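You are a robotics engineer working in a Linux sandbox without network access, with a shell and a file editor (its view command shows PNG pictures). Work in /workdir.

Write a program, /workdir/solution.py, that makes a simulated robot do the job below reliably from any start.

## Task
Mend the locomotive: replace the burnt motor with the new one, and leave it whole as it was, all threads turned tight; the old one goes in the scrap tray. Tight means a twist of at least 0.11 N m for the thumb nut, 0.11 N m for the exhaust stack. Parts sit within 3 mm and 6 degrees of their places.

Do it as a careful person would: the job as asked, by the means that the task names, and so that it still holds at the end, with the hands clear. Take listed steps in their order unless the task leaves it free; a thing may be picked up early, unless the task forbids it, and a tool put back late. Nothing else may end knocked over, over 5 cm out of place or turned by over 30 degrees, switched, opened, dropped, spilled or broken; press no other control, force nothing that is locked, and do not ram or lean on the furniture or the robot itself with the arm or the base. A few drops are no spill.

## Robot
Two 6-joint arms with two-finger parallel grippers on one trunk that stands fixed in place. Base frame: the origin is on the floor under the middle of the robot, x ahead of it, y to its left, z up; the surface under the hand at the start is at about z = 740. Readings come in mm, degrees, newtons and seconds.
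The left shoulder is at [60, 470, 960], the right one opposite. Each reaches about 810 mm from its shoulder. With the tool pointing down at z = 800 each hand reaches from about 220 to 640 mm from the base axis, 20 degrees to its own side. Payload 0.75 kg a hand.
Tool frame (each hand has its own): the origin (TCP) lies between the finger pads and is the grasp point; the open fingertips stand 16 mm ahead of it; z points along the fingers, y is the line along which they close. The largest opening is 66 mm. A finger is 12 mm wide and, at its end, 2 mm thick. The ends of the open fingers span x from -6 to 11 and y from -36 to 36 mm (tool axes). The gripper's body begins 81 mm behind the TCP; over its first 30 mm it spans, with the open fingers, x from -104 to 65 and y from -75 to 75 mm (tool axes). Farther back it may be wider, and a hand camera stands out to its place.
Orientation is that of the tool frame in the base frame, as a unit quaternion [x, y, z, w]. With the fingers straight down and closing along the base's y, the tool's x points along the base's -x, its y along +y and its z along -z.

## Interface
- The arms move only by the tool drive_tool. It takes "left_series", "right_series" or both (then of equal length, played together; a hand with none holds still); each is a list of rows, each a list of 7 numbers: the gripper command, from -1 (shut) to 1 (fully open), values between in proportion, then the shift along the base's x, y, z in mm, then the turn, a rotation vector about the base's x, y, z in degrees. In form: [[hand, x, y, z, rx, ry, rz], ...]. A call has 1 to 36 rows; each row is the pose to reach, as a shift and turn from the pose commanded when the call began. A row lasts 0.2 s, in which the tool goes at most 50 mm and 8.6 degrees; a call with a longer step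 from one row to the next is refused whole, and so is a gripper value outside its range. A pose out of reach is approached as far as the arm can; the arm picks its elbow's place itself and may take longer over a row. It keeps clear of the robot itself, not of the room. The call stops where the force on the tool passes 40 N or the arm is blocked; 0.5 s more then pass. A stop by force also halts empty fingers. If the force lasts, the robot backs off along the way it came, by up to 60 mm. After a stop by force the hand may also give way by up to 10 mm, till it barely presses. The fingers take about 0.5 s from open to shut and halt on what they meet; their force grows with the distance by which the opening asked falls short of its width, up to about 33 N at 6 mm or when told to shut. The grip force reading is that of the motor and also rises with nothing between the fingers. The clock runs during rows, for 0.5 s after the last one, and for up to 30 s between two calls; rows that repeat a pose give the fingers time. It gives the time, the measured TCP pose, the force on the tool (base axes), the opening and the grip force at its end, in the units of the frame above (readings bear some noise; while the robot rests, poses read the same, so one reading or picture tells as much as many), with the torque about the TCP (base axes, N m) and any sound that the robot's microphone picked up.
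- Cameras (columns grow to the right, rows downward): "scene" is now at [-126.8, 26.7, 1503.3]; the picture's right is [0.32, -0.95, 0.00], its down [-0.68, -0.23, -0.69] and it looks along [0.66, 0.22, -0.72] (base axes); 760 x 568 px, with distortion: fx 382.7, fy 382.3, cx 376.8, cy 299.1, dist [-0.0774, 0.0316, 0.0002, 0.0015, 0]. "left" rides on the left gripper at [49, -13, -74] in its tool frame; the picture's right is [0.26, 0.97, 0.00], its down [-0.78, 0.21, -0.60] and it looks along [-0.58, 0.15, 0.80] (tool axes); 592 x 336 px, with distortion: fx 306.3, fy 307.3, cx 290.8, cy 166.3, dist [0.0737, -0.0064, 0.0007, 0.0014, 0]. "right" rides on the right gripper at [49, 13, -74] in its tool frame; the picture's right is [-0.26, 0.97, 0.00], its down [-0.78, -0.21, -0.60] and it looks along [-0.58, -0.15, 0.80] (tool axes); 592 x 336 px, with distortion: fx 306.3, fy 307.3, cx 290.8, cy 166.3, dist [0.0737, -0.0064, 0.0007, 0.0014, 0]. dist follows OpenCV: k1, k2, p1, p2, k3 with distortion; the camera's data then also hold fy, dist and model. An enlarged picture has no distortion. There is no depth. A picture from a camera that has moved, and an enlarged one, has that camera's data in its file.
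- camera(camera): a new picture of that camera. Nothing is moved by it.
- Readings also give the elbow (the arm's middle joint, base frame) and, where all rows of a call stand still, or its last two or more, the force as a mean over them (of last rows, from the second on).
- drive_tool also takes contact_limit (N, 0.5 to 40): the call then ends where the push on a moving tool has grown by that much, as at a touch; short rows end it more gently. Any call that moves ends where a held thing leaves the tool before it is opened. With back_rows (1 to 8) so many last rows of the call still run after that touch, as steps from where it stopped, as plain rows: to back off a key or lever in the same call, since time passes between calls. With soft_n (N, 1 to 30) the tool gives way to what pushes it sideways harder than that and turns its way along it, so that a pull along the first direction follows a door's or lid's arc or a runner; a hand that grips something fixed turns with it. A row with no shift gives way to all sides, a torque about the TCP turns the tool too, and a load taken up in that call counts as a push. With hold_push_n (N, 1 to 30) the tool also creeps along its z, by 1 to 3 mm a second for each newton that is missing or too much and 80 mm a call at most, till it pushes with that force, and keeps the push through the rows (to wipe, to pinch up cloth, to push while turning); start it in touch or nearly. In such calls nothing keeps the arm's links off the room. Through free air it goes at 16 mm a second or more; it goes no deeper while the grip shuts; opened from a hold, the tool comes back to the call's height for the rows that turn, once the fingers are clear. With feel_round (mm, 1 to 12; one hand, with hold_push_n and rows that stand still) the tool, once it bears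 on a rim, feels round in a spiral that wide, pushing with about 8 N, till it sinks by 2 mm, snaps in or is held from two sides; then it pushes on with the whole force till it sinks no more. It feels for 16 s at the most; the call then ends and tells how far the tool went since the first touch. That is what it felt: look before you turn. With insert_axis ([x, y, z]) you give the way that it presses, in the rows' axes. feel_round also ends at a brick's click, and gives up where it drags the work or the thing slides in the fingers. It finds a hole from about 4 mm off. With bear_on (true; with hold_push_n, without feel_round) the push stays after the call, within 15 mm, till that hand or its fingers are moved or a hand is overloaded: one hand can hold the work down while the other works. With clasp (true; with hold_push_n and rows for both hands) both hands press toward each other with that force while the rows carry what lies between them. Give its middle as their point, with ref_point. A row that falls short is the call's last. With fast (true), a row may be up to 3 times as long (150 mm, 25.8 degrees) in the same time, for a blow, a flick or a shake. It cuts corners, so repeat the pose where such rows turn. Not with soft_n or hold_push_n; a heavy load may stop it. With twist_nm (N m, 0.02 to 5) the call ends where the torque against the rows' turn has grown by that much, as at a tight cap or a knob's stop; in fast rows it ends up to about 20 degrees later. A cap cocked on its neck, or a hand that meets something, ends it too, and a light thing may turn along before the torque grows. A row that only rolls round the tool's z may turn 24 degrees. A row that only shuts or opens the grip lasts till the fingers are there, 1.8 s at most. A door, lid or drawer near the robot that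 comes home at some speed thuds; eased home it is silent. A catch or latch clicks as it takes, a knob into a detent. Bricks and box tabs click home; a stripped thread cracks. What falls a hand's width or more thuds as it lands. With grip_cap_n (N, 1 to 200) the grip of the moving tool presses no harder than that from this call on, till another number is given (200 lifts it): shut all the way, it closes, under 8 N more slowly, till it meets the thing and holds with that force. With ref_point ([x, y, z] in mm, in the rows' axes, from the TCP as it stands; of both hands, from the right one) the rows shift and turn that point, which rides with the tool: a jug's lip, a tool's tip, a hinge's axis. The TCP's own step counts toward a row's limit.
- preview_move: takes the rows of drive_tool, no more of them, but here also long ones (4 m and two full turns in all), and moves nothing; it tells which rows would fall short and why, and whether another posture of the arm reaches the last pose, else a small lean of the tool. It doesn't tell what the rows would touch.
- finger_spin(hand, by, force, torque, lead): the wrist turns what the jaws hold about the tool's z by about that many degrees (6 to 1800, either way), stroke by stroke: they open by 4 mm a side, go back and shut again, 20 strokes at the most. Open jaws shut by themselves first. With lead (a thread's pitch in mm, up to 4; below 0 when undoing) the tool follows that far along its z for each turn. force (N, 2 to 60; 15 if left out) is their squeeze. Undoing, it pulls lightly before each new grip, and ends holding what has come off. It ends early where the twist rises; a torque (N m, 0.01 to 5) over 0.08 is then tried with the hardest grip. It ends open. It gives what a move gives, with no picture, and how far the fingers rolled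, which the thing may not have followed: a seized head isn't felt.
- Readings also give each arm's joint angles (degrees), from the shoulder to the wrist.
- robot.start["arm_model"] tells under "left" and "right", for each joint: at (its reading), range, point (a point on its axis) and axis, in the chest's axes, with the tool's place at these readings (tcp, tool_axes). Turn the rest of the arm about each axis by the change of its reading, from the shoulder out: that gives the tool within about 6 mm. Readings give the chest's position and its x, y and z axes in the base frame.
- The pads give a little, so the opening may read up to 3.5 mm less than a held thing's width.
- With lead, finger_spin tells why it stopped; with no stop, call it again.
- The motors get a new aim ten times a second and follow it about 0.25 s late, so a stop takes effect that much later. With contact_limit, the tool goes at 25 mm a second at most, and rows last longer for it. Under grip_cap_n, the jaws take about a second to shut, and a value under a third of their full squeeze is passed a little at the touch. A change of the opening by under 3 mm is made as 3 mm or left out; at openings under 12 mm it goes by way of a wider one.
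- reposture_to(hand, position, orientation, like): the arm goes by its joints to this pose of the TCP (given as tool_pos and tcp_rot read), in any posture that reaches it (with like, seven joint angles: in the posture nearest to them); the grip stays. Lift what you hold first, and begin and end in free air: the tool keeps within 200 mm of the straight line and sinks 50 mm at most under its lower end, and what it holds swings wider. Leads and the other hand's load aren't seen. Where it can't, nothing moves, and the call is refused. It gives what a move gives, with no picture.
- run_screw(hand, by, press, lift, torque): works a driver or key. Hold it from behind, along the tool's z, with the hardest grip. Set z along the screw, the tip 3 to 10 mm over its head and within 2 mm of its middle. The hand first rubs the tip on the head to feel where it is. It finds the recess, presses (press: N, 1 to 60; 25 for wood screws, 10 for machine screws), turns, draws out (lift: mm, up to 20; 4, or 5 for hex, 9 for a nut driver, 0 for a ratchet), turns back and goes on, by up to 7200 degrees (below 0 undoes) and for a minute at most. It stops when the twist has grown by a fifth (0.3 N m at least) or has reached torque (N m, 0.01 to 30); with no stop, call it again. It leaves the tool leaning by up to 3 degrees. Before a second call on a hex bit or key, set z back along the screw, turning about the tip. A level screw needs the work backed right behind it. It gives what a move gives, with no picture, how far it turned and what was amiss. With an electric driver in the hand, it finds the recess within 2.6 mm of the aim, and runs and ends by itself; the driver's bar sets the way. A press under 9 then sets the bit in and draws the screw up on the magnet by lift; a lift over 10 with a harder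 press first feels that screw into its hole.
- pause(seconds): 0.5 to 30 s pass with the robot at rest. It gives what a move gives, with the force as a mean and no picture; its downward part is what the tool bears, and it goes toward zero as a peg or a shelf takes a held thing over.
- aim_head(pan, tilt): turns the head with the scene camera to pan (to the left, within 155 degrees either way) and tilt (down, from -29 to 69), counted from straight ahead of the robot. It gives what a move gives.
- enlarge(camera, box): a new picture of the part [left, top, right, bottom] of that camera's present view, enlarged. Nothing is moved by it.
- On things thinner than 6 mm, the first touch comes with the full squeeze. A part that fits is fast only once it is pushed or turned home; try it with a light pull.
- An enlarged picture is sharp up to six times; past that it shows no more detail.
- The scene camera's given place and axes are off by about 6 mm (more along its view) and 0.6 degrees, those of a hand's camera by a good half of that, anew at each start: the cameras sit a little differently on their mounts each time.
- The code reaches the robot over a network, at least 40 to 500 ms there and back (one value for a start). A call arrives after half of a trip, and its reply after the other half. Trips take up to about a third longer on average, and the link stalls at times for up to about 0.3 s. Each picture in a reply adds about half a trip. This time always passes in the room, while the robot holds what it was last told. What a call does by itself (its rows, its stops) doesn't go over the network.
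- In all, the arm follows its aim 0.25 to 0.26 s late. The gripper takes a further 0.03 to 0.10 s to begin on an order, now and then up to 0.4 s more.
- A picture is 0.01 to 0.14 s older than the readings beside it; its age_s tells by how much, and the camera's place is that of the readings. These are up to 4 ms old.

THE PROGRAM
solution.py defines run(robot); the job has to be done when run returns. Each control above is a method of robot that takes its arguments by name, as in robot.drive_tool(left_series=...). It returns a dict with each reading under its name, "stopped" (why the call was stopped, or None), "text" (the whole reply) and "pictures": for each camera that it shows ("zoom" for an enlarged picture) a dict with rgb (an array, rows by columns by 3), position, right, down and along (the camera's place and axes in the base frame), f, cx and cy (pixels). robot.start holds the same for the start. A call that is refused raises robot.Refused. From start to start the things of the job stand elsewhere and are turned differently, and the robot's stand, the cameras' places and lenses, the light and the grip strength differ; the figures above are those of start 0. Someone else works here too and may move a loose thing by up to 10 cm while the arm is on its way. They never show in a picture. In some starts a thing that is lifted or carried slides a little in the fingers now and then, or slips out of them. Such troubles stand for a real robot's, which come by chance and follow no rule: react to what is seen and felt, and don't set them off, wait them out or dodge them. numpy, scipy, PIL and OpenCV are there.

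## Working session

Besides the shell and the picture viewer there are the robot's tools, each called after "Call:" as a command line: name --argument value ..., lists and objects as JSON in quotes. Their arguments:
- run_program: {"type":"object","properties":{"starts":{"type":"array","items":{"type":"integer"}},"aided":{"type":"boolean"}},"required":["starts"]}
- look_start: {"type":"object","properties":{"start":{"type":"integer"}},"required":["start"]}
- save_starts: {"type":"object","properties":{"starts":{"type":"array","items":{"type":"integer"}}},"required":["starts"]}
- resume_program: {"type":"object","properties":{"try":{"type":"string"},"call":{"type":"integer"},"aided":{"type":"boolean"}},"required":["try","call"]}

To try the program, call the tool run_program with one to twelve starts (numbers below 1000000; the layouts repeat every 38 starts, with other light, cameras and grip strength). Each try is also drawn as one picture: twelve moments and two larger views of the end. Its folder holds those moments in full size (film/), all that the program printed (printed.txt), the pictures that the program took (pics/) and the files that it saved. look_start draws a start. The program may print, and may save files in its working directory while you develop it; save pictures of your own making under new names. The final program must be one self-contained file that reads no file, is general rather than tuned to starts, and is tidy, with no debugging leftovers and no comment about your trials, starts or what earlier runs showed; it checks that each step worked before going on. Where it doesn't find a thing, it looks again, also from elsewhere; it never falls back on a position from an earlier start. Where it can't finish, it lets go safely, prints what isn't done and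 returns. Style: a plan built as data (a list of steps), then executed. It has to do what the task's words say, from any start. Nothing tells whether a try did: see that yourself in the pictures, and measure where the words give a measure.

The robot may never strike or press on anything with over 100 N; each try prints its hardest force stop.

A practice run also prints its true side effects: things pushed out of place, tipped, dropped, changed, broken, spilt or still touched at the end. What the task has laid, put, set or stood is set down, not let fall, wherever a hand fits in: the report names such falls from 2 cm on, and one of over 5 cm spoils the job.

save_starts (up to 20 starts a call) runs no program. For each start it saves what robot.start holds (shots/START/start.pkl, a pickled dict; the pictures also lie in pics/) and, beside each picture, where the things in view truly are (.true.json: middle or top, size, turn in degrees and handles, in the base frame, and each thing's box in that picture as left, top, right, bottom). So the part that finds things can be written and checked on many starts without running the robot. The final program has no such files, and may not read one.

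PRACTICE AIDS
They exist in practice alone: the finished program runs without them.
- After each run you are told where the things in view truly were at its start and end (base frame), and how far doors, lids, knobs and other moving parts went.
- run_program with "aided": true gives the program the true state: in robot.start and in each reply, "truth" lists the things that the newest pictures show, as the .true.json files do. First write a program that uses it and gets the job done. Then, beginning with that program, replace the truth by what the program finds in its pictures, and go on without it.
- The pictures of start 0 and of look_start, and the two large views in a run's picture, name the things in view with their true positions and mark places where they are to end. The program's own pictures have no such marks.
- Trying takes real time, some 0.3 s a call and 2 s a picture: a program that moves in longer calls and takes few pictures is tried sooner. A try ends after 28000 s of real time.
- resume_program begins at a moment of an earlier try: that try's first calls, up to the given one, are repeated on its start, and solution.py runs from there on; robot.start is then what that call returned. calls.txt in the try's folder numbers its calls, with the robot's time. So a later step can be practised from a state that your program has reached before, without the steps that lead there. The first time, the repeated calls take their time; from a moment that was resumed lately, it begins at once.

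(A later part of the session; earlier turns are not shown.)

```bash
cd /workdir; cat dev/vis.py; cat dev/parts.py
```

```text
import math
import cv2
import numpy as np
from scipy.spatial import ConvexHull
from scipy.spatial.transform import Rotation


# ---------------------------------------------------------------- poses

def rot(vector):
    """Rotation matrix of a rotation vector in degrees."""
    return cv2.Rodrigues(np.radians(np.asarray(vector, float)))[0]


def rotvec(matrix):
    return np.degrees(Rotation.from_matrix(matrix[:3, :3]).as_rotvec())


def pose(position=(0, 0, 0), rotation=None):
    T = np.eye(4)
    T[:3, 3] = position
    if rotation is not None:
        T[:3, :3] = rotation
    return T


def inv(T):
    return pose(-T[:3, :3].T @ T[:3, 3], T[:3, :3].T)


def apply(T, points):
    return np.asarray(points, float) @ T[:3, :3].T + T[:3, 3]


def twist(x, pivot):
    """The motion that turns by x[3:] about the pivot and shifts by x[:3]."""
    R = rot(x[3:])
    return pose(pivot - R @ pivot + x[:3], R)


def offset(A, B):
    """Shift and turn that lead from pose A to pose B."""
    return np.r_[B[:3, 3] - A[:3, 3], rotvec(B[:3, :3] @ A[:3, :3].T)]


# ---------------------------------------------------------------- shapes

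def box(x, y, z):
    return np.array([(a, b, c) for a in x for b in y for c in z], float)


def drum(radius, z, at=(0, 0), sides=28):
    angles = np.arange(sides) * 2 * math.pi / sides
    radius = radius * (1 + 3.3 / sides ** 2)
    return np.array([(at[0] + radius * math.cos(a), at[1] + radius * math.sin(a), h) for h in z for a in angles])


class Shape:
    """A rigid thing made of convex solids, each given as (corners, colour). A solid without a colour only hides."""

    def __init__(self, solids):
        self.solids, corners, edges, normals = [], [], [], []
        count = 0
        for points, colour in solids:
            hull = ConvexHull(points)
            planes = hull.equations
            middle = points.mean(0)
            unique = planes[np.unique(planes.round(4) + 0.0, axis=0, return_index=True)[1]]
            self.solids.append((unique, middle, np.linalg.norm(points - middle, axis=1).max(), colour))
            for a, face in enumerate(hull.simplices):
                for k, b in enumerate(hull.neighbors[a]):
                    if colour is not None and a < b and planes[a, :3] @ planes[b, :3] < 0.99999:
                        edges.append(np.delete(face, k) + count)
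                        normals.append((planes[a, :3], planes[b, :3]))
            corners.append(points)
            count += len(points)
        self.corners = np.vstack(corners)
        self.edges = np.array(edges, int).reshape(-1, 2)
        self.normals = np.array(normals).reshape(-1, 2, 3)
        self.sharp = (self.normals[:, 0] * self.normals[:, 1]).sum(1) < 0.85


def cast(bodies, eye, rays):
    """Distance, shaded colour (NaN where unknown) and body index of what each unit ray meets first."""
    depth = np.full(len(rays), np.inf)
    colours = np.full((len(rays), 3), np.nan)
    owner = np.full(len(rays), -1)
    for index, (shape, T) in enumerate(bodies):
        origin, local = apply(inv(T), eye), rays @ T[:3, :3]
        for planes, middle, radius, colour in shape.solids:
            reach = middle - origin
            span = reach @ reach - radius ** 2
            near = np.flatnonzero(local @ reach > (math.sqrt(span) if span > 0 else -np.inf))
            if not len(near):
                continue
            slope = local[near] @ planes[:, :3].T
            slope[np.abs(slope) < 1e-9] = 1e-9
            t = -(planes[:, :3] @ origin + planes[:, 3]) / slope
            entries = np.where(slope < 0, t, -np.inf)
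            entry = entries.max(1)
            hit = (entry < np.where(slope > 0, t, np.inf).min(1)) & (entry > 0) & (entry < depth[near])
            near = near[hit]
            depth[near], owner[near] = entry[hit], index
            if colour is None:
                colours[near] = np.nan
            else:
                upward = planes[entries[hit].argmax(1), :3] @ T[2, :3]
                colours[near] = np.outer(0.65 + 0.35 * upward, colour)
    return depth, colours, owner


# ---------------------------------------------------------------- pictures

TONES = np.array([[1 / 3, 1 / 3, 1 / 3], [1.6, -1.6, 0], [0.8, 0.8, -1.6]], np.float32)


def tones(rgb):
    """Log brightness and two colour ratios: their steps at an edge do not depend on the light's strength or cast."""
    return np.log(np.asarray(rgb, np.float32) + 20) @ TONES.T


class View:
    """A picture with its lens and the camera's pose (x right, y down, z along the view)."""

    def __init__(self, picture):
        self.rgb = np.asarray(picture["rgb"])
        self.height, self.width = self.rgb.shape[:2]
        self.f = picture["f"]
        self.K = np.array([[self.f, 0, picture["cx"]], [0, picture.get("fy", self.f), picture["cy"]], [0, 0, 1.0]])
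        self.dist = np.array(picture.get("dist", np.zeros(5)), float)
        axes = np.array([picture["right"], picture["down"], picture["along"]], float).T
        self.pose = pose(picture["position"], Rotation.from_matrix(axes).as_matrix())
        self.smooth = cv2.GaussianBlur(self.rgb.astype(np.float32), (0, 0), 0.6)
        self.tones = tones(self.smooth)

    def project(self, points):
        local = apply(inv(self.pose), points)
        xy = local[..., :2] / np.maximum(local[..., 2:], 1e-6)
        x, y = np.clip(xy[..., 0], -1.8, 1.8), np.clip(xy[..., 1], -1.8, 1.8)
        k1, k2, p1, p2, k3 = self.dist
        r2 = x * x + y * y
        gain = 1 + r2 * (k1 + r2 * (k2 + r2 * k3))
        bent = np.stack([x * gain + 2 * p1 * x * y + p2 * (r2 + 2 * x * x),
                         y * gain + 2 * p2 * x * y + p1 * (r2 + 2 * y * y)], -1)
        return bent * self.K.diagonal()[:2] + self.K[:2, 2]

    def rays(self, pixels):
        xy = cv2.undistortPoints(np.asarray(pixels, float).reshape(-1, 1, 2), self.K, self.dist)[:, 0]
        rays = np.c_[xy, np.ones(len(xy))] @ self.pose[:3, :3].T
        return rays / np.linalg.norm(rays, axis=1, keepdims=True)

    def on_level(self, pixels, z):
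        """Where the rays of these pixels meet the level plane at height z."""
        eye, rays = self.pose[:3, 3], self.rays(pixels)
        return eye + rays * ((z - eye[2]) / rays[:, 2:])

    def inside(self, pixels, margin=0):
        return ((pixels >= margin) & (pixels <= np.array([self.width, self.height]) - 1 - margin)).all(-1)


def sample(image, pixels):
    pixels = pixels.astype(np.float32)
    return cv2.remap(image, pixels[..., 0], pixels[..., 1], cv2.INTER_LINEAR, borderMode=cv2.BORDER_REPLICATE)


# ---------------------------------------------------------------- fitting shapes to pictures

def outline(view, bodies, wanted, spacing=4.0):
    """Points on the visible edges of the wanted bodies, with their normals in the picture and the tone step to expect."""
    eye = view.pose[:3, 3]
    found = []
    for index in wanted:
        shape, T = bodies[index]
        ends = shape.corners[shape.edges]
        facing = np.einsum("ekc,ec->ek", shape.normals, apply(inv(T), eye) - ends[:, 0]) > 0
        shown = np.flatnonzero((facing[:, 0] != facing[:, 1]) | (facing.all(1) & shape.sharp))
        if not len(shown):
            continue
        ends = apply(T, ends[shown])
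        along = ends[:, 1] - ends[:, 0]
        length = np.linalg.norm(along, axis=1)
        closest = ends[:, 0] + along * np.clip(((eye - ends[:, 0]) * along).sum(1) / length ** 2, 0, 1)[:, None]
        steps = np.r_[0, np.cumsum(length * view.f / np.linalg.norm(closest - eye, axis=1) / spacing)]
        marks = np.arange(0.5, steps[-1])
        edge = np.searchsorted(steps, marks) - 1
        share = (marks - steps[edge]) / np.diff(steps)[edge]
        found.append(np.c_[ends[edge, 0] + along[edge] * share[:, None], along[edge] / length[edge, None],
                           np.full(len(edge), index), shown[edge], share])
    found = np.vstack(found) if found else np.zeros((0, 9))
    found = found[((found[:, :3] - eye) @ view.pose[:3, 2] > 15) & view.inside(view.project(found[:, :3]), 3)]
    if not len(found):
        return found[:, :3], found[:, :2], found[:, :3], found[:, 6:]
    points = found[:, :3]
    pixels = view.project(points)
    tangent = view.project(points + 0.2 * found[:, 3:6]) - pixels
    normal = tangent[:, ::-1] * (1, -1) / (np.linalg.norm(tangent, axis=1, keepdims=True) + 1e-9)
    distance = np.linalg.norm(points - eye, axis=1)
    depth, colours, _ = cast(bodies, eye, np.vstack([(points - eye) / distance[:, None],
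                                                     view.rays(pixels - 1.5 * normal), view.rays(pixels + 1.5 * normal)]))
    depth, colours = depth.reshape(3, -1), colours.reshape(3, -1, 3)
    step = tones(colours[2]) - tones(colours[1])
    keep = (depth[0] > distance - 0.15) & (np.linalg.norm(np.nan_to_num(step), axis=1) > 0.15)
    return points[keep], normal[keep], step[keep], found[keep, 6:]


def search_edges(view, pixels, normal, step, reach):
    """For each point: how far along its normal the picture shows the expected step, and how well it does (0 to 1)."""
    shifts = np.arange(-reach - 2, reach + 2.1, 0.5)
    line = pixels[:, None] + normal[:, None] * shifts[:, None]
    profile = sample(view.tones, line)
    change = profile[:, 4:] - profile[:, :-4]
    size = np.linalg.norm(step, axis=1, keepdims=True)
    agreement = np.einsum("nsc,nc->ns", change, step / size)
    quality = np.tanh(np.maximum(agreement, 0) / (0.08 + 0.25 * size)) * np.clip(agreement / (np.linalg.norm(change, axis=2) + 1e-6), 0, 1)
    peak = (agreement[:, 2:-2] >= agreement[:, 1:-3]) & (agreement[:, 2:-2] >= agreement[:, 3:-1])
    rating = quality[:, 2:-2] * peak * np.exp(-0.5 * (shifts[4:-4] / (0.8 * reach)) ** 2)
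    best = rating.argmax(1) + 2
    rows = np.arange(len(best))[:, None]
    plain = sample(view.smooth, line)
    slope = (plain[:, 3:-1] - plain[:, 1:-3])[rows, best[:, None] + np.arange(-2, 3)]
    weight = np.maximum(np.einsum("nsc,nc->ns", slope, slope[:, 2]), 0)
    weight = (weight - 0.8 * weight.min(1, keepdims=True)) + 1e-6
    fine = weight @ np.arange(-1, 1.1, 0.5) / weight.sum(1)
    return shifts[best + 2] + 1.2 * fine, quality[rows[:, 0], best] * (rating.max(1) > 0.1)


def jacobian(view, points, normal, pivot):
    base = view.project(points)
    return np.stack([((view.project(apply(twist(0.02 * unit, pivot), points)) - base) * normal).sum(1) / 0.02
                     for unit in np.eye(6)], 1)


def coarse_guesses(view, points, normal, step, reach, turns, count):
    """The best few shifts and turns of the outline in the picture, as displacements of its points."""
    blur = max(1.2, reach / 14)
    stride = max(1, round(blur * 0.8))
    soft = cv2.GaussianBlur(view.tones, (0, 0), blur)
    gy, gx = np.gradient(soft * 2.5 * blur, axis=(0, 1))
    pad = int(reach) + 2
    field = np.pad(np.concatenate([gx, gy], 2), ((pad, pad), (pad, pad), (0, 0)))
    grid = np.arange(-(int(reach) // stride), int(reach) // stride + 1) * stride
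    pick = np.unique(np.linspace(0, len(points) - 1, 260).astype(int))
    size = np.linalg.norm(step[pick], axis=1)
    probe = (normal[pick, :, None] * (step[pick] / size[:, None])[:, None]).reshape(-1, 6).astype(np.float32)
    pixels = view.project(points)
    middle = pixels.mean(0)
    guesses = []
    for turn in turns:
        turned = middle + (pixels - middle) @ rot((0, 0, turn))[:2, :2].T
        at = np.clip(turned[pick].round().astype(int), 0, (view.width - 1, view.height - 1)) + pad
        patches = field[at[:, 1, None, None] + grid[:, None], at[:, 0, None, None] + grid]
        response = np.einsum("nyxc,nc->nyx", patches, probe) / (0.08 + 0.4 * size[:, None, None])
        score = np.tanh(response).clip(-0.3).mean(0).astype(np.float32)
        for y, x in np.argwhere(score == cv2.dilate(score, np.ones((5, 5)))):
            guesses.append((score[y, x], turned + (grid[x], grid[y]) - pixels))
    guesses.sort(key=lambda guess: -guess[0])
    chosen = []
    for _, shift in guesses[:60]:
        if all(np.abs(shift - other).max() > 3 * blur for other in chosen):
            chosen.append(shift)
    return chosen[:count]


class Fit:
    """The motion that lays some bodies on their edges in a picture; `score` is the share of the outline that was found."""

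    def __init__(self, x, pivot, score=0.0, count=0, info=None):
        self.x, self.pivot, self.motion, self.score, self.count = x, pivot, twist(x, pivot), score, count
        self.info = np.zeros((6, 6)) if info is None else info

    def doubt(self, view):
        """The covariance of a small thing's shift and turn: its distance from the camera is the least sure."""
        ray = 0.015 * np.r_[self.pivot - view.pose[:3, 3], 0, 0, 0]
        return np.linalg.inv(self.info + 0.05 * np.eye(6)) + 0.04 * np.eye(6) + np.outer(ray, ray)


def refine(view, bodies, moving, pivot, sigma, x, reaches):
    """Gauss-Newton on the edge distances, from the motion x, with a prior of the given spread around no motion."""
    prior = np.diag(1 / np.square(sigma))
    for reach in reaches:
        motion = twist(x, pivot)
        moved = [(shape, motion @ T if i in moving else T) for i, (shape, T) in enumerate(bodies)]
        points, normal, step, _ = outline(view, moved, moving)
        if len(points) < 8:
            return Fit(x, pivot)
        for _ in range(2):
            pixels = view.project(points)
            gap, quality = search_edges(view, pixels, normal, step, reach)
            J = jacobian(view, points, normal, pivot + x[:3])
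            dx = np.zeros(6)
            for scale in (reach, reach / 2, reach / 4, reach / 4):
                weight = quality / (1 + ((gap - J @ dx) / scale) ** 2) ** 2
                info = (J.T * weight) @ J / (1.0 + 0.4 * reach) ** 2
                dx = np.linalg.solve(info + prior, (J.T * weight) @ gap / (1.0 + 0.4 * reach) ** 2 - prior @ x)
            points = apply(twist(dx, pivot + x[:3]), points)
            x = np.r_[x[:3] + dx[:3], rotvec(rot(dx[3:]) @ rot(x[3:]))]
    support = quality * np.exp(-0.5 * ((gap - J @ dx) / 0.8) ** 2)
    return Fit(x, pivot, support.mean(), len(points), info)


def fit(view, bodies, moving, pivot, sigma, reach=0, turns=(0,), tries=3):
    """Move the given bodies together till they match the picture; with a reach (pixels), first search that far."""
    sigma, pivot = np.asarray(sigma, float), np.asarray(pivot, float)
    starts = [np.zeros(6)]
    points, normal, step, _ = outline(view, bodies, moving)
    if reach and len(points) >= 8:
        J = np.vstack([jacobian(view, points, np.tile(axis, (len(points), 1)), pivot) for axis in np.eye(2)])
        starts = [np.linalg.solve(J.T @ J / len(points) + np.diag(4 / sigma ** 2), J.T @ shift.T.ravel() / len(points))
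                  for shift in coarse_guesses(view, points, normal, step, reach, turns, tries)]
    fits = [refine(view, bodies, moving, pivot, sigma, x, (8, 4) if reach > 15 else (4,)) for x in starts]
    best = max(fits, key=lambda f: f.score * f.count ** 0.25 * math.exp(-0.004 * np.sum((f.x / sigma) ** 2)))
    return refine(view, bodies, moving, pivot, sigma, best.x, (3, 2))
from vis import *
from dataclasses import dataclass


# ---------------------------------------------------------------- the things
# Work frame: the origin lies on the floor under the middle of the chassis, y points to the cab's end, z up.
# A loose part has its own frame, with the origin in the middle of its foot.

TABLE_TOP, BOARD_TOP, DECK_TOP, TRAY_FLOOR = 740.0, 752.0, 794.0, 4.0
BOARD_X, BOARD_Y = (-190.0, 120.0), (-380.0, 380.0)
GREY, WOOD, BEECH, SLEEPER = (135, 132, 130), (170, 130, 90), (175, 135, 85), (70, 52, 45)
BRASS, DULL_BRASS, STEEL, LEAD = (215, 170, 60), (130, 95, 26), (160, 155, 150), (150, 150, 165)
BLACK, SLATE, RED, GREEN, WHITE = (45, 43, 45), (85, 84, 90), (160, 50, 45), (55, 105, 60), (200, 192, 188)
TOP_COLOURS = [WOOD, SLATE, LEAD, GREEN]        # of the tops that a part may come to lie on, the board's aside
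TOP_LEVELS = [BOARD_TOP, TABLE_TOP, DECK_TOP, 803.3, 834.0, 856.0]


def around(half, middle=0.0):
    return middle - half, middle + half


def board_solids():
    solids = [(box(around(1000), around(1000), (700, TABLE_TOP)), WOOD), (box(BOARD_X, BOARD_Y, (TABLE_TOP, BOARD_TOP)), GREY),
              (box(around(20.1, 25), around(20.1, 190.4), (BOARD_TOP, 770)), BEECH), (drum(4.7, (769, 770.05), (25, 190.4), 12), SLEEPER)]
    solids += [(box(around(35.9), around(5.1, 29.1 * k), (BOARD_TOP, 755.2)), SLEEPER) for k in range(-4, 5)]
    for s in (-1, 1):
        solids += [(box(around(2, 17.5 * s), around(125.3), (755.2, 760)), BRASS),
                   (box(around(39.6), around(1.4, 109.5 * s), (BOARD_TOP, 771)), BEECH)]
        solids += [(box(around(8, 37.9 * t), around(8.9, 72.8 * s), (BOARD_TOP, 779.2)), BEECH) for t in (-1, 1)]
    return solids


def chassis_solids():
    solids = [(box(around(42.25), around(104.2), (792, DECK_TOP)), SLATE), (box(around(38.9), around(104.2), (782.3, 792)), BLACK),
              (box(around(27), around(104.2), (766, 782.3)), BLACK),
              (np.vstack([box(around(36.7), around(22.6, 72.2), [DECK_TOP]), box(around(34.3), around(20.2, 72.2), [803.3])]), WOOD),
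              (drum(5.4, (793, 794.05), (0, -14), 14), (15, 15, 15)),
              (drum(2.8, (DECK_TOP, 852.7), (0, -86.1), 12), DULL_BRASS), (drum(2, (852.7, 866.5), (0, -86.1), 10), STEEL)]
    for s in (-1, 1):
        solids += [(box(around(41.7), (104.2 * s, 107.4 * s), (766.8, DECK_TOP)), RED),
                   (box(around(11.8), (107.4 * s, 114.2 * s), (781.5, 790.7)), BLACK),
                   (box(around(38.8), around(6.3, 35.5 * s), (778.9, 788)), BRASS),
                   (box(around(8), around(1.4, 68 * s - 28.3), (DECK_TOP, 798.3)), BLACK),
                   (drum(4, (DECK_TOP, 824), (0, 32 * s - 14), 12), DULL_BRASS), (drum(2, (824, 844), (0, 32 * s - 14), 10), STEEL)]
        solids += [(box(around(1.4, 22 * s), around(8, y), (DECK_TOP, 798.3)), BLACK) for y in (22.1, -82.3)]
    inner, outer = (drum(radius, (DECK_TOP, 800.3), (0, -14), 16).reshape(2, 16, 3) for radius in (12.3, 15.45))
    return solids + [(np.vstack([ring[:, [k - 1, k]].reshape(-1, 3) for ring in (inner, outer)]), (225, 218, 205)) for k in range(16)]


def cab_solids():
    arch = [(41.3 * t, 104.2 - 8.1 * t * t) for t in np.linspace(-1, 1, 11)] + [(-41.3, 94.1), (41.3, 94.1)]
    solids = [(box(around(39.2), around(25.05), (0, 95)), GREEN), (np.array([(x, y, z) for y in around(27.15) for x, z in arch]), WHITE),
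              (box(around(27.9), (-35.9, -25.05), (62.2, 65.1)), GREEN), (box(around(39.6), around(10.1), (29.5, 42.7)), (200, 110, 70)),
              (box(around(39.5), around(18.3), (57.6, 87.3)), BRASS), (box(around(39.7), around(16.45), (59.45, 85.45)), BLACK)]
    for s in (-1, 1):
        solids += [(box(around(12.3, 18.1 * s), around(25.35), (69.5, 89.4)), BRASS),
                   (box(around(10.45, 18.1 * s), around(25.55), (71.35, 87.55)), BLACK)]
    return solids


def bonnet_solids():
    solids = [(box(around(26.1), around(72.1), (0, 62)), GREEN), (box(around(20.1), (-72.9, -72.1), (7.8, 54.4)), (110, 80, 35)),
              (drum(3.2, (61, 62.05), (0, -58), 12), (15, 20, 15))]
    return solids + [(box(around(27.1), around(1.25, y), (19.6, 26.6)), BRASS) for y in (28.3, -15.9, -60.1)]


def motor_solids(can, cap):
    return [(drum(12.05, (15, 40.3)), can), (drum(12.05, (40.3, 45)), cap), (drum(3.8, (0, 15), sides=12), DULL_BRASS)]


def tray_solids():
    corners = [drum(radius, [z], (x, y), 12) for radius, z in ((4.5, 0), (6.3, 2.5), (7, 22)) for x in (-38, 38) for y in (-48, 48)]
    return [(np.vstack(corners), (150, 50, 45))]


def finger_solids(s):
    tip = [(9.4, -0.1, 16.2), (9.4, 1.6, 16.2), (-0.5, -0.1, 15.7), (-0.5, 1.6, 15.7),
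           (15.2, 4.55, -30), (18.6, 21.9, -30), (-16.8, 4.4, -30), (-16.8, 21.9, -30)]
    root = [(15.2, 4, -30.1), (19, 23, -30.1), (-17, 4, -30.1), (-17, 23, -30.1), (-32, 7.5, -70), (-32, 45, -70), (26, 5, -70), (26, 45, -70)]
    knuckle = drum(12, (4, 46), (15, -46), 12)[:, [0, 2, 1]]
    return [(np.array(corners) * (1, s, 1), colour) for corners, colour in ((tip, (35, 32, 30)), (root, None), (knuckle, None))]


BOARD, CHASSIS = Shape(board_solids()), Shape(chassis_solids())
FINGERS = {s: Shape(finger_solids(s)) for s in (-1, 1)}
BACKDROP = Shape([(box(around(900), around(900), (400, 410)), (400, 400, 400))])
ROUND = tuple(range(0, 360, 30))


@dataclass
class Part:
    shape: Shape
    colour: tuple               # a colour that tells it from the board ...
    mark: tuple                 # ... and the middle of what has it
    likeness: tuple = (0,)      # turns about its upright axis that leave it alike
    place: tuple = None         # its foot on the chassis
    hold: float = 0.0           # the height at which the pads take it ...
    spins: tuple = (0,)         # ... with the tool turned by one of these
    width: float = 0.0          # between the pads
    opening: float = 0.0        # of the fingers that come and go
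    entry: float = 0.0          # how far over its place it meets its guides ...
    key: tuple = (0, 0, 0)      # ... with this point
    lift: float = 0.0           # how far over its place it is clear of the rest
    thread: float = 0.0         # degrees for which its thread surely holds

    @property
    def bounds(self):
        return np.array([self.shape.corners.min(0), self.shape.corners.max(0)])


def nut(y):
    shape = Shape([(drum(10, (4, 12)), (150, 115, 40)), (drum(5.5, (0, 4), sides=14), DULL_BRASS), (drum(2.3, (11, 12.05), sides=12), (70, 45, 12))])
    return Part(shape, (190, 145, 40), (0, 0, 9), ROUND, (0, y, 834), 10, (0,), 20, 32, 12, lift=32, thread=2130)


def motor(can, cap, colour, mark):
    return Part(Shape(motor_solids(can, cap)), colour, mark, ROUND, (0, -14, 779), 33, (0,), 24, 40, 15, lift=45)


PARTS = {
    "cab": Part(Shape(cab_solids()), GREEN, (0, 0, 45), (0,), (0, 72.3, DECK_TOP), 82, (0, 180), 52, 66, 10, lift=78),
    "stack": Part(Shape([(drum(7.9, (0, 30)), (30, 30, 30)), (drum(9.55, (30, 33)), (150, 115, 40)), (drum(6.8, (32, 33.1)), BLACK)]),
                  (45, 42, 38), (0, 0, 17), ROUND, (0, -86.1, 856), 11, (0,), 16, 42, 12, lift=32, thread=1650),
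    "bonnet": Part(Shape(bonnet_solids()), GREEN, (0, 0, 40), (0,), (0, -28.1, DECK_TOP), 42, (90, -90), 52, 66, 14, (0, -15, 25), 90),
    "rear nut": nut(18),
    "front nut": nut(-46),
    "ballast": Part(Shape([(box(around(14.9), around(42), (0, 10)), LEAD)] + [(drum(3.1, (9, 10.05), (0, y), 12), BLACK) for y in (-32, 32)]),
                    (120, 120, 138), (0, 0, 8), (0, 180), (0, -14, 824), 9, (90,), 30, 46, 22, lift=42),
    "burnt motor": motor((75, 50, 32), (75, 70, 72), (65, 50, 42), (0, 0, 32)),
    "new motor": motor((165, 160, 158), (200, 70, 60), (190, 62, 55), (0, 0, 43)),
    "tray": Part(Shape(tray_solids()), (150, 50, 45), (0, 0, 14), (0, 180)),
}

# Boxes (low corner, high corner) that the gripper keeps out of: the board and what is fixed on it, and what may stand round it.
FIXED_BOXES = np.array([[(-1000, -1000, 700), (1000, 1000, BOARD_TOP)], [(5, 170, 740), (45, 211, 770)],
                        [(-46, -126, 740), (46, 126, DECK_TOP)], [(-37, 49, 740), (37, 95, 804)],
                        [(-4, 14, 740), (4, 22, 846)], [(-4, -50, 740), (4, -42, 846)], [(-3, -89, 740), (3, -83, 868)],
                        [(185, -1000, 740), (1000, 1000, 1010)], [(-1000, 490, 740), (1000, 1000, 880)],
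                        [(-1000, -1000, 740), (1000, -490, 880)]], float)
TRUNK = np.array([(-1000, -1000, 740), (200, 1000, 842)], float)         # in the base frame
```

```bash
cd /workdir; cat dev/harness.py dev/trace.py dev/off.py dev/build.py dev/sol_harness.py; ls runs | tail -12
```

```text
"""dev harness: logging, overlays, checkpoints"""
import sys, time, pickle, os, traceback, inspect
sys.path.insert(0,'/workdir/dev')
import numpy as np, cv2
import world as W, job as J, arm as A
from job import *
from dbg import draw
np.set_printoptions(precision=1,suppress=True,linewidth=200)
OUT=open('out.txt','w'); T0=time.time(); DRV=[]
def say(*a): print(*a,file=OUT,flush=True)
NAMES={'locomotive cab':'cab','engine bonnet':'bonnet','exhaust stack':'stack','locomotive chassis':'chassis','scrap tray':'tray','locomotive project board':'board'}
class Counter:
    def __init__(s,robot): s.r=robot; s.n=0; s.start=robot.start; s.Refused=robot.Refused; s.last=robot.start; s.truth={}; s.C=None; s.note(robot.start)
    def note(s,r):
        s.fresh=[]
        for t in r.get('truth') or []:
            if 'centre' in t:
                k=NAMES.get(t['name'],t['name']); s.truth[k]=t; s.fresh.append(k)
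                if k=='chassis' and s.C is None: s.C=np.array(t['centre'])*(1,1,0)
    def __getattr__(s,name):
        def f(**kw):
            r=getattr(s.r,name)(**kw); s.n+=1; s.note(r)
            if 'left_tool_pos' in r: s.last=r
            if r.get('stopped'): say('   STOP',s.n,name,r['stopped'][:260])
            snd=[l for l in r.get('text','').split('\n') if 'sound' in l.lower() or 'heard' in l.lower()]
            if snd: say('   SOUND',s.n,snd)
            return r
        return f
    def tell(s,*keys):
        return '; '.join('%s %s y%d t%d'%(k,np.array(t['centre'])-s.C,t['yaw'],t['tilt']) for k,t in s.truth.items() if any(x in k for x in keys) and s.C is not None)
VERBOSE=False; R=None; SAVE=True; CNT=[0]
_match=W.match
def match(view,things,names,pivot,sigma,**o):
    F=_match(view,things,names,pivot,sigma,**o)
    st=[f.function for f in inspect.stack(0)[1:4]]
    if 'search' in st[:2]: return F
    tag='loco' if 'chassis' in names else str(sorted(names)[0])
    if st[0]=='follow_loco' and F.score>.45 and np.abs(F.x).max()<.5: return F
    if st[0]!='confirm' or st[1]=='check_fitted' or F.score<.42 or np.abs(F.x[:2]).max()>4:
        say('   %d %s/%s %s x'%(R.n,st[1],st[0],tag),F.x,'s%.2f n%d'%(F.score,F.count))
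    if SAVE and (st[0]!='confirm' or st[1]=='check_fitted' or F.score<.5):
        B=[(sh,F.motion@T if k in names else T) for k,(sh,T) in things.items()]
        im=draw(view,B,[i for i,k in enumerate(things) if k in names],k=1,text='%d %s %.2f'%(R.n,tag,F.score)); CNT[0]+=1
        os.makedirs('ov',exist_ok=True); cv2.imwrite('ov/%04d_%d_%s.jpg'%(R.n,CNT[0]%10,tag.replace(' ','')),im[...,::-1])
    return F
W.match=match
def wrap(cls,name,post):
    f=getattr(cls,name)
    def g(s,*a,**k):
        n0=R.n; r=f(s,*a,**k); post(s,r,n0,*a,**k); return r
    g.__name__=name; setattr(cls,name,g)
def tilt(T): return np.degrees(np.arcsin(T[:2,2]))
wrap(Hand,'ease',lambda h,r,n0,goal,point,*a,**k: (R.n>n0+2 or inspect.stack(0)[2].function=='seat') and say('   %d ease x%d miss'%(R.n,R.n-n0),apply(h.pose,point)-goal))
wrap(Hand,'plumb',lambda h,r,n0,goal,point,*a,**k: inspect.stack(0)[2].function in ('seat','comes_off') and say('   %d plumb x%d miss'%(R.n,R.n-n0),apply(h.pose,point)-goal))
wrap(Hand,'set_gap',lambda h,r,n0,gap: gap==0 and inspect.stack(0)[3].function!='regrip' and say('   %d shut gap %.1f pad'%(R.n,h.gap),apply(h.pose,PAD),'tilt',tilt(h.pose)))
wrap(Hand,'roll',lambda h,r,n0,*a,**k: h.grip<-.9 and (VERBOSE or inspect.stack(0)[3].function!='unscrew' or h.torque<-.2 or abs(h.gap-PARTS['stack'].width+1.5)>1 and h.gap<17) and say('   %d rolled to %.0f gap %.1f pad'%(R.n,h.q[5],h.gap),apply(h.pose,PAD),'tilt',tilt(h.pose),'M %.2f'%h.torque))
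def _pressed(h,r,n0,*a,**k):
    held=M.world.held
    say('   %d press'%R.n,a,k,'foot',(h.pose@held[2])[:3,3] if held else apply(h.pose,PAD),'F',r[h.name+'_contact_force'],'|',' / '.join(l for l in r['text'].split('\n') if not l.startswith(("left joints","right joints",'left_','right_','chest','head','truth','time')))[:300])
wrap(Hand,'press',_pressed)
wrap(Planner,'transfer',lambda p,r,n0,name,*a,**k: r and say('   plan',name,r[0].name,'pitch %.0f'%np.degrees(np.arccos(-r[1][2,2])),'J6',[round(r[0].joints_for(T@r[1])[5]) for T in r[2:]],'stretch',[round(r[0].stretch(T@r[1])) for T in r[2:]],'to',r[3][:3,3],'lean',tilt(r[2]@r[1]),tilt(r[3]@r[1])))
wrap(Planner,'screwing',lambda p,r,n0,name: say('   screwing',name,r[0].name,'lean %.1f'%np.degrees(np.arccos(min(1,-r[1][2,2]))),'stretch %.0f'%r[0].stretch(pose(PARTS[name].place)@r[1])))
wrap(Planner,'viewpoint',lambda p,r,n0,h,T,t: say('   viewpoint',(r-T)[:2,3]))
GOAL=[None]; _steer=Hand.steer
def steer(h,goal,point,*a):
    GOAL[0]=(np.array(goal),np.array(point)); _steer(h,goal,point,*a); GOAL[0]=None
Hand.steer=steer
_drive=Hand.drive
def drive(h,rows,slack,**o):
    q0,s0=h.q.copy(),h.slack.copy()
    try: return _drive(h,rows,slack,**o)
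    finally: DRV.append(dict(n=R.n,hand=h.name,q0=q0,s0=s0,q1=h.q.copy(),rows=np.array(rows),slack=np.array(slack),opt=o,by=inspect.stack(0)[2].function,held=M.world.held[1] if M.world.held else None,grip=h.grip,s1=h.slack.copy(),F=R.last[h.name+'_contact_force'],M=R.last[h.name+'_moment'],T=h.pose,gap=h.gap,rest=h.command()[1],t=R.last['time'],goal=GOAL[0]))
Hand.drive=drive
J.print=lambda *a: (say('!!',R.n,*a),say(''.join(traceback.format_exc(limit=-4).splitlines(True)[1:-1:3])),save('t%d'%R.n))
def _over(w,r,n0): h,name,g=w.held; say('   %d hangs at'%R.n,offset(pose(PARTS[name].place),h.pose@g))
wrap(World,'sight_over_place',_over)
wrap(World,'height_over_place',lambda w,r,n0,*a: say('   %d over place %.1f'%(R.n,r)))
def save(tag):
    w=M.world
    d=dict(n=R.n,C=R.C,hands=[{k:v for k,v in h.__dict__.items() if k!='robot'} for h in M.hands],world={k:v for k,v in w.__dict__.items() if k not in('robot','hands','held')},held=w.held and (w.held[0].name,)+w.held[1:],
           extra={k:v for k,v in M.__dict__.items() if k not in ('hands','world','planner','troubles')})
    pickle.dump(d,open(tag+'.pkl','wb')); say('== saved',tag,'call',R.n,'t',R.last['time'],'real %.0f'%(time.time()-T0)); pickle.dump(DRV,open('drv.pkl','wb'))
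def begin(robot,state=None):
    global R,M
    R=Counter(robot)
    if state:
        d=pickle.load(open(state,'rb'))
        if 'arm_model' not in R.start: R.start={**pickle.load(open('/workdir/shots/11/start.pkl','rb')),**R.start}
    M=Mender(R)
    if state:
        R.n=d['n']; R.C=d['C']
        for h,s in zip(M.hands,d['hands']): h.__dict__.update({'last_read':s['q'],**s})
        M.world.__dict__.update(d['world']); M.__dict__.update(d['extra'])
        if d['held']: M.world.held=([h for h in M.hands if h.name==d['held'][0]][0],)+tuple(d['held'][1:])
    return R,M
def steps(first,last):
    for k in range(first,last):
        action,name=J.PLAN[k]; say('STEP',k,action.__name__,name)
        M.perform(action,name)
        say('   at',M.world.at[name][:3,3] if name in M.world.at else None,'| true',R.tell(name.split()[-1] if 'motor' not in name else name)); save('s%d'%k)
def guarded(f):
    def run(robot):
        try: f(robot)
        except Exception: say(traceback.format_exc(limit=-5)); save('fail')
    return run
import sys,glob,pickle
from off import *
run,a,b=sys.argv[1],int(sys.argv[2]),int(sys.argv[3])
run=glob.glob('/workdir/runs/'+run)[0]
ch={n:Chain(Fake().start,n) for n in ('left','right')}
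def felt(d):
    c=ch[d['hand']]; T,J=c.forward(d['q1']); lever=J[:3]+np.radians(np.cross(J[3:].T,T[:3,:3]@c.wrist)).T
    return -.48*(np.degrees(lever[:,:3]).T@d['F']/1000-(0,.3,.12))
np.set_printoptions(precision=1)
for d in pickle.load(open(run+'/drv.pkl','rb')):
    if a<=d['n']<=b:
        T=d['T']
        print(d['n'],d['by'],'g%.0f'%d['gap'],len(d['rows']),d['rows'][-1][:3],'pad',apply(T,PAD),'tilt',np.degrees(np.arcsin(T[:2,2])),'J3 %.0f J6 %.0f'%(d['q1'][2],d['q1'][5]),'s',d['s1'][:3],'felt',felt(d),'rest',d['rest'][3:5],'' if d['goal'] is None else 'miss %s'%(apply(T,d['goal'][1])-d['goal'][0]))
"""offline: load a checkpoint without a robot"""
import pickle, sys, time
from job import *
from dbg import draw
from mont import mont
np.set_printoptions(precision=2,suppress=True,linewidth=200)
class Fake:
    Refused=ValueError
    def __init__(s,n=11): s.start=pickle.load(open('/workdir/shots/%d/start.pkl'%n,'rb'))
def restore(f):
    d=pickle.load(open(f,'rb')); M=Mender(Fake())
    for h,s in zip(M.hands,d['hands']): h.__dict__.update(s)
    M.world.__dict__.update(d['world'])
    if d['held']: M.world.held=([h for h in M.hands if h.name==d['held'][0]][0],)+tuple(d['held'][1:])
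    return M
def overlay(view,things,names,F,k=2):
    B=[(sh,F.motion@T if n in names else T) for n,(sh,T) in things.items()]
    return draw(view,B,[i for i,n in enumerate(things) if n in names],k=k,text='%.2f'%F.score)
"""concatenate the modules into one file"""
import re,sys
HEAD='''"""Mend the locomotive: take it apart, scrap the burnt motor, fit the new one and put all back with the threads tight.

Things are found by fitting the edges of simple solid models to the cameras' pictures. The same fits correct the arms'
readings, and a model of the joints' friction lets the soft arms be steered to a fraction of a millimetre.
PLAN, at the end, lists the steps. Units are mm, degrees, N and N m.
"""
import copy
import math
from dataclasses import dataclass

import cv2
import numpy as np
from scipy.spatial import ConvexHull
from scipy.spatial.transform import Rotation
'''
out=HEAD
for m in ('vis','parts','arm','world','job'):
    s=open('/workdir/dev/%s.py'%m).read()
    out+='\n\n'+s[s.index('# ------'):].rstrip()+'\n'
open(sys.argv[1] if len(sys.argv)>1 else '/workdir/solution.py','w').write(out)
import sys; sys.path.insert(0,'/workdir/dev')
from harness import *
@guarded
def run(robot):
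    J.ATTEMPTS=3
    R,M=begin(robot); steps(0,15)
040_start6
040_start7
040_start8
041_start1
041_start3
042_start0
042_start1
042_start2
042_start3
042_start4
042_start6
start11.pkl
```

```bash
cd /workdir/runs; grep -n -A6 '^!!' 042_start1/out.txt | head -60; sed -n '/STEP 7/,$p' 042_start1/out.txt | head -60
```

```text
111:!! 425 Trouble with the burnt motor: a pose is past a joint's limit.
112-  File "/workdir/dev/job.py", line 188, in rest
113-  File "/workdir/dev/job.py", line 177, in travel
114-  File "/workdir/dev/job.py", line 145, in way
115-  File "/workdir/dev/arm.py", line 144, in joints_for
116-
117-== saved t425 call 425 t 789.7 real 844
118:!! 427 Trouble with the burnt motor: a pose is past a joint's limit.
119-  File "/workdir/dev/job.py", line 188, in rest
120-  File "/workdir/dev/job.py", line 177, in travel
121-  File "/workdir/dev/job.py", line 145, in way
122-  File "/workdir/dev/arm.py", line 144, in joints_for
123-
124-== saved t427 call 427 t 792.7 real 846
125:!! 429 Trouble with the burnt motor: a pose is past a joint's limit.
126-  File "/workdir/dev/job.py", line 188, in rest
127-  File "/workdir/dev/job.py", line 177, in travel
128-  File "/workdir/dev/job.py", line 145, in way
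129-  File "/workdir/dev/arm.py", line 144, in joints_for
130-
131-== saved t429 call 429 t 795.8 real 849
STEP 7 scrap burnt motor
   plan burnt motor right pitch 26 J6 [132, -42] stretch [560, 538] to [  50.2 -289.7  756. ] lean [ 0. 26.] [  0.1 -26. ]
   401 take_bearings/sight_loco loco x [-0.4  1.8  0.8 -0.   0.3  0.2] s0.64 n862
   407 ease x6 miss [-0.8  1.   1.9]
   413 shut gap 22.6 pad [ -0.2 -12.9 812.2] tilt [-0.2 25.4]
   421 sight_held/sight burnt motor x [ 0.9 -0.8 -2.5  0.6  0.5 -0.1] s0.57 n113
   421 sight_loose/sight tray x [ 2.3 -1.6 -0.5 -0.   0.   0.1] s0.85 n73
   423 press (3, 1.2) {} foot [  48.6 -286.6  752.9] F [-1.4, -1.3, 6.3] | 
!! 425 Trouble with the burnt motor: a pose is past a joint's limit.
  File "/workdir/dev/job.py", line 188, in rest
  File "/workdir/dev/job.py", line 177, in travel
  File "/workdir/dev/job.py", line 145, in way
  File "/workdir/dev/arm.py", line 144, in joints_for

== saved t425 call 425 t 789.7 real 844
!! 427 Trouble with the burnt motor: a pose is past a joint's limit.
  File "/workdir/dev/job.py", line 188, in rest
  File "/workdir/dev/job.py", line 177, in travel
  File "/workdir/dev/job.py", line 145, in way
  File "/workdir/dev/arm.py", line 144, in joints_for

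== saved t427 call 427 t 792.7 real 846
!! 429 Trouble with the burnt motor: a pose is past a joint's limit.
  File "/workdir/dev/job.py", line 188, in rest
  File "/workdir/dev/job.py", line 177, in travel
  File "/workdir/dev/job.py", line 145, in way
  File "/workdir/dev/arm.py", line 144, in joints_for

== saved t429 call 429 t 795.8 real 849
Traceback (most recent call last):
  File "/workdir/dev/harness.py", line 103, in run
    try: f(robot)
         ~^^^^^^^
  File "solution.py", line 6, in run
    R,M=begin(robot); steps(0,15)
                      ~~~~~^^^^^^
  File "/workdir/dev/harness.py", line 99, in steps
    M.perform(action,name)
    ~~~~~~~~~^^^^^^^^^^^^^
  File "/workdir/dev/job.py", line 496, in perform
    raise Trouble(f"giving up on the {name}")
arm.Trouble: giving up on the burnt motor

== saved fail call 429 t 795.8 real 849
```

```bash
cd /workdir/runs; sed -n '/STEP 8/,$p' 042_start4/out.txt | head -70; echo; sed -n '/STEP 4/,/STEP 6/p' 042_start2/out.txt | grep -v rolled | head -60;  sed -n '/STEP 10/,$p' 042_start2/out.txt | head -30
```

```text
STEP 8 put_on new motor
   plan new motor right pitch 12 J6 [-134, 132] stretch [579, 522] to [  0. -14. 779.] lean [10.4  6. ] [ 0. 12.]
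   plan new motor left pitch 64 J6 [-22, 107] stretch [518, 571] to [  0. -14. 779.] lean [ 0. 26.] [64.  0.]
   plan new motor left pitch 26 J6 [-43, 133] stretch [541, 580] to [  0. -14. 779.] lean [ 0. 26.] [ -0. -26.]
   plan new motor left pitch 64 J6 [65, 107] stretch [489, 571] to [  0. -14. 779.] lean [-12.7 -22.3] [64.  0.]
   plan new motor left pitch 90 J6 [-143, -86] stretch [564, 485] to [ 16.2 229.7 764.1] lean [-0. -0.] [ 0. -0.]
   375 sight_loose/sight new motor x [ 1.4 -0.7 -1.  -0.   0.1 -0.8] s0.54 n108
   381 ease x6 miss [-0.1  0.6  3. ]
   392 ease x6 miss [-1.1 -0.4 -1.2]
   393 shut gap 22.0 pad [ 94.8 202.5 761.3] tilt [-0.3  0.1]
   401 sight_held/sight new motor x [-0.2 -1.2 -1.2  1.  -0.7 -1.3] s0.48 n173
   403 press (3, 1.2) {} foot [ 16.8 231.8 761.5] F [-0.8, 0.3, 6.2] | 
   plan new motor left pitch 64 J6 [65, 107] stretch [489, 571] to [  0. -14. 779.] lean [-13.1 -22.1] [64.  0.]
   415 sight_loose/sight new motor x [ 0.5  0.1 -0.2 -0.   0.   1.5] s0.48 n89
   425 ease x3 miss [0.3 0.2 0.6]
   426 shut gap 22.4 pad [ 33.7 261.3 764.6] tilt [-14. -22.]
   viewpoint [0. 0.]
   434 take_bearings/sight_loco loco x [ 5.5  3.  -1.9 -0.8  0.2 -0.3] s0.27 n136
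   434 take_bearings/sight_loco loco x [-1.9 -0.5  0.3 -0.7  0.2 -0.7] s0.25 n128
!! 434 Trouble with the new motor: the left camera does not find the locomotive.
  File "/workdir/dev/job.py", line 417, in put_on
  File "/workdir/dev/job.py", line 288, in seat
  File "/workdir/dev/world.py", line 257, in take_bearings
    raise Trouble(f"the {hand.name} camera does not find the locomotive")

== saved t434 call 434 t 715.0 real 796
!! 435 Trouble with the new motor: there is no room for the new motor.
  File "/workdir/dev/job.py", line 488, in perform
  File "/workdir/dev/job.py", line 470, in recover
  File "/workdir/dev/job.py", line 460, in free_hands
  File "/workdir/dev/job.py", line 121, in spot_for

== saved t435 call 435 t 717.6 real 801
!! 436 Trouble with the new motor: there is no room for the new motor.
  File "/workdir/dev/job.py", line 488, in perform
  File "/workdir/dev/job.py", line 470, in recover
  File "/workdir/dev/job.py", line 460, in free_hands
  File "/workdir/dev/job.py", line 121, in spot_for

== saved t436 call 436 t 722.0 real 809
Traceback (most recent call last):
  File "/workdir/dev/harness.py", line 103, in run
    try: f(robot)
         ~^^^^^^^
  File "solution.py", line 6, in run
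    R,M=begin(robot); steps(0,15)
                      ~~~~~^^^^^^
  File "/workdir/dev/harness.py", line 99, in steps
    M.perform(action,name)
    ~~~~~~~~~^^^^^^^^^^^^^
  File "/workdir/dev/job.py", line 496, in perform
    raise Trouble(f"giving up on the {name}")
arm.Trouble: giving up on the new motor

== saved fail call 436 t 722.0 real 809

STEP 4 set_aside rear nut
   screwing rear nut right lean 1.0 stretch 553
   171 take_bearings/sight_loco loco x [ 0.   0.9 -1.1 -0.   0.3  0. ] s0.72 n471
   176 shut gap 17.9 pad [  0.3  18.  843.2] tilt [ 0.2 -1. ]
   210 ease x3 miss [0.3 0.4 1.1]
   214 plumb x2 miss [-0.3 -0.3 -1.2]
   215 height_over_place/sight rear nut x [ 0.6  1.4 -1.   0.  -0.  -0. ] s0.52 n89
   215 height_over_place/sight_loco loco x [0.8 0.8 0.7 0.  0.  0.2] s0.62 n625
   215 over place 7.8
   222 sight_held/sight rear nut x [ 1.  -1.3 -1.1 -0.   0.  -0. ] s0.44 n88
   224 press (3, 1.2) {} foot [-94.9 -60.3 751. ] F [-0.2, -0.3, 7.6] | 
   232 survey/follow_loco loco x [-0.1  0.8 -0.  -0.   0.   0.3] s0.54 n2823
   at [-97.1 -60.3 752. ] | true thumb nut [-97. -60. 758.] y72 t0
== saved s4 call 232 t 395.2 real 476
STEP 5 set_aside front nut
   screwing front nut right lean 1.0 stretch 511
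   236 take_bearings/sight_loco loco x [ 0.2  0.1  0.2  0.1 -0.   0. ] s0.70 n401
   240 ease x4 miss [0.2 0.6 1.5]
   245 shut gap 17.6 pad [  0.5 -46.6 843.3] tilt [-0.5 -0.6]
   280 plumb x2 miss [-0.2  0.1 -0.5]
   281 height_over_place/sight front nut x [ 0.5 -0.4 -1.3 -0.  -0.   0. ] s0.54 n91
   281 height_over_place/sight_loco loco x [-0.2 -0.8  0.2  0.1 -0.5  0. ] s0.61 n650
   281 over place 8.3
   290 sight_held/sight front nut x [ 0.3  0.7 -1.3 -0.  -0.  -0. ] s0.40 n90
   292 press (3, 1.2) {} foot [ -21.4 -179.2  751.3] F [-1.0, -1.4, 6.8] | 
   at [ -22.4 -179.2  752. ] | true thumb nut [ -23. -179.  758.] y-77 t0
== saved s5 call 300 t 527.0 real 611
STEP 6 set_aside ballast
STEP 10 screw_on front nut
   screwing front nut right lean 1.0 stretch 509
   screwing front nut right lean 1.0 stretch 509
   screwing front nut right lean 1.0 stretch 509
   screwing front nut right lean 1.0 stretch 509
   screwing front nut right lean 1.0 stretch 509
   screwing front nut right lean 1.0 stretch 509
   screwing front nut right lean 1.0 stretch 509
   screwing front nut right lean 1.0 stretch 509
   screwing front nut right lean 1.0 stretch 509
   screwing front nut right lean 1.0 stretch 509
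   screwing front nut right lean 1.0 stretch 509
   screwing front nut right lean 1.0 stretch 509
   screwing front nut right lean 1.0 stretch 509
   screwing front nut right lean 1.0 stretch 509
   screwing front nut right lean 1.0 stretch 509
   screwing front nut right lean 1.0 stretch 509
   screwing front nut right lean 1.0 stretch 509
!! 458 Trouble with the front nut: no hand can move the front nut.
  File "/workdir/dev/job.py", line 491, in perform
  File "/workdir/dev/job.py", line 429, in screw_on
  File "/workdir/dev/job.py", line 244, in fetch
  File "/workdir/dev/job.py", line 100, in stopover

== saved t458 call 458 t 735.1 real 834
   screwing front nut right lean 1.0 stretch 509
   screwing front nut right lean 1.0 stretch 509
   screwing front nut right lean 1.0 stretch 509
   screwing front nut right lean 1.0 stretch 509
   screwing front nut right lean 1.0 stretch 509
```

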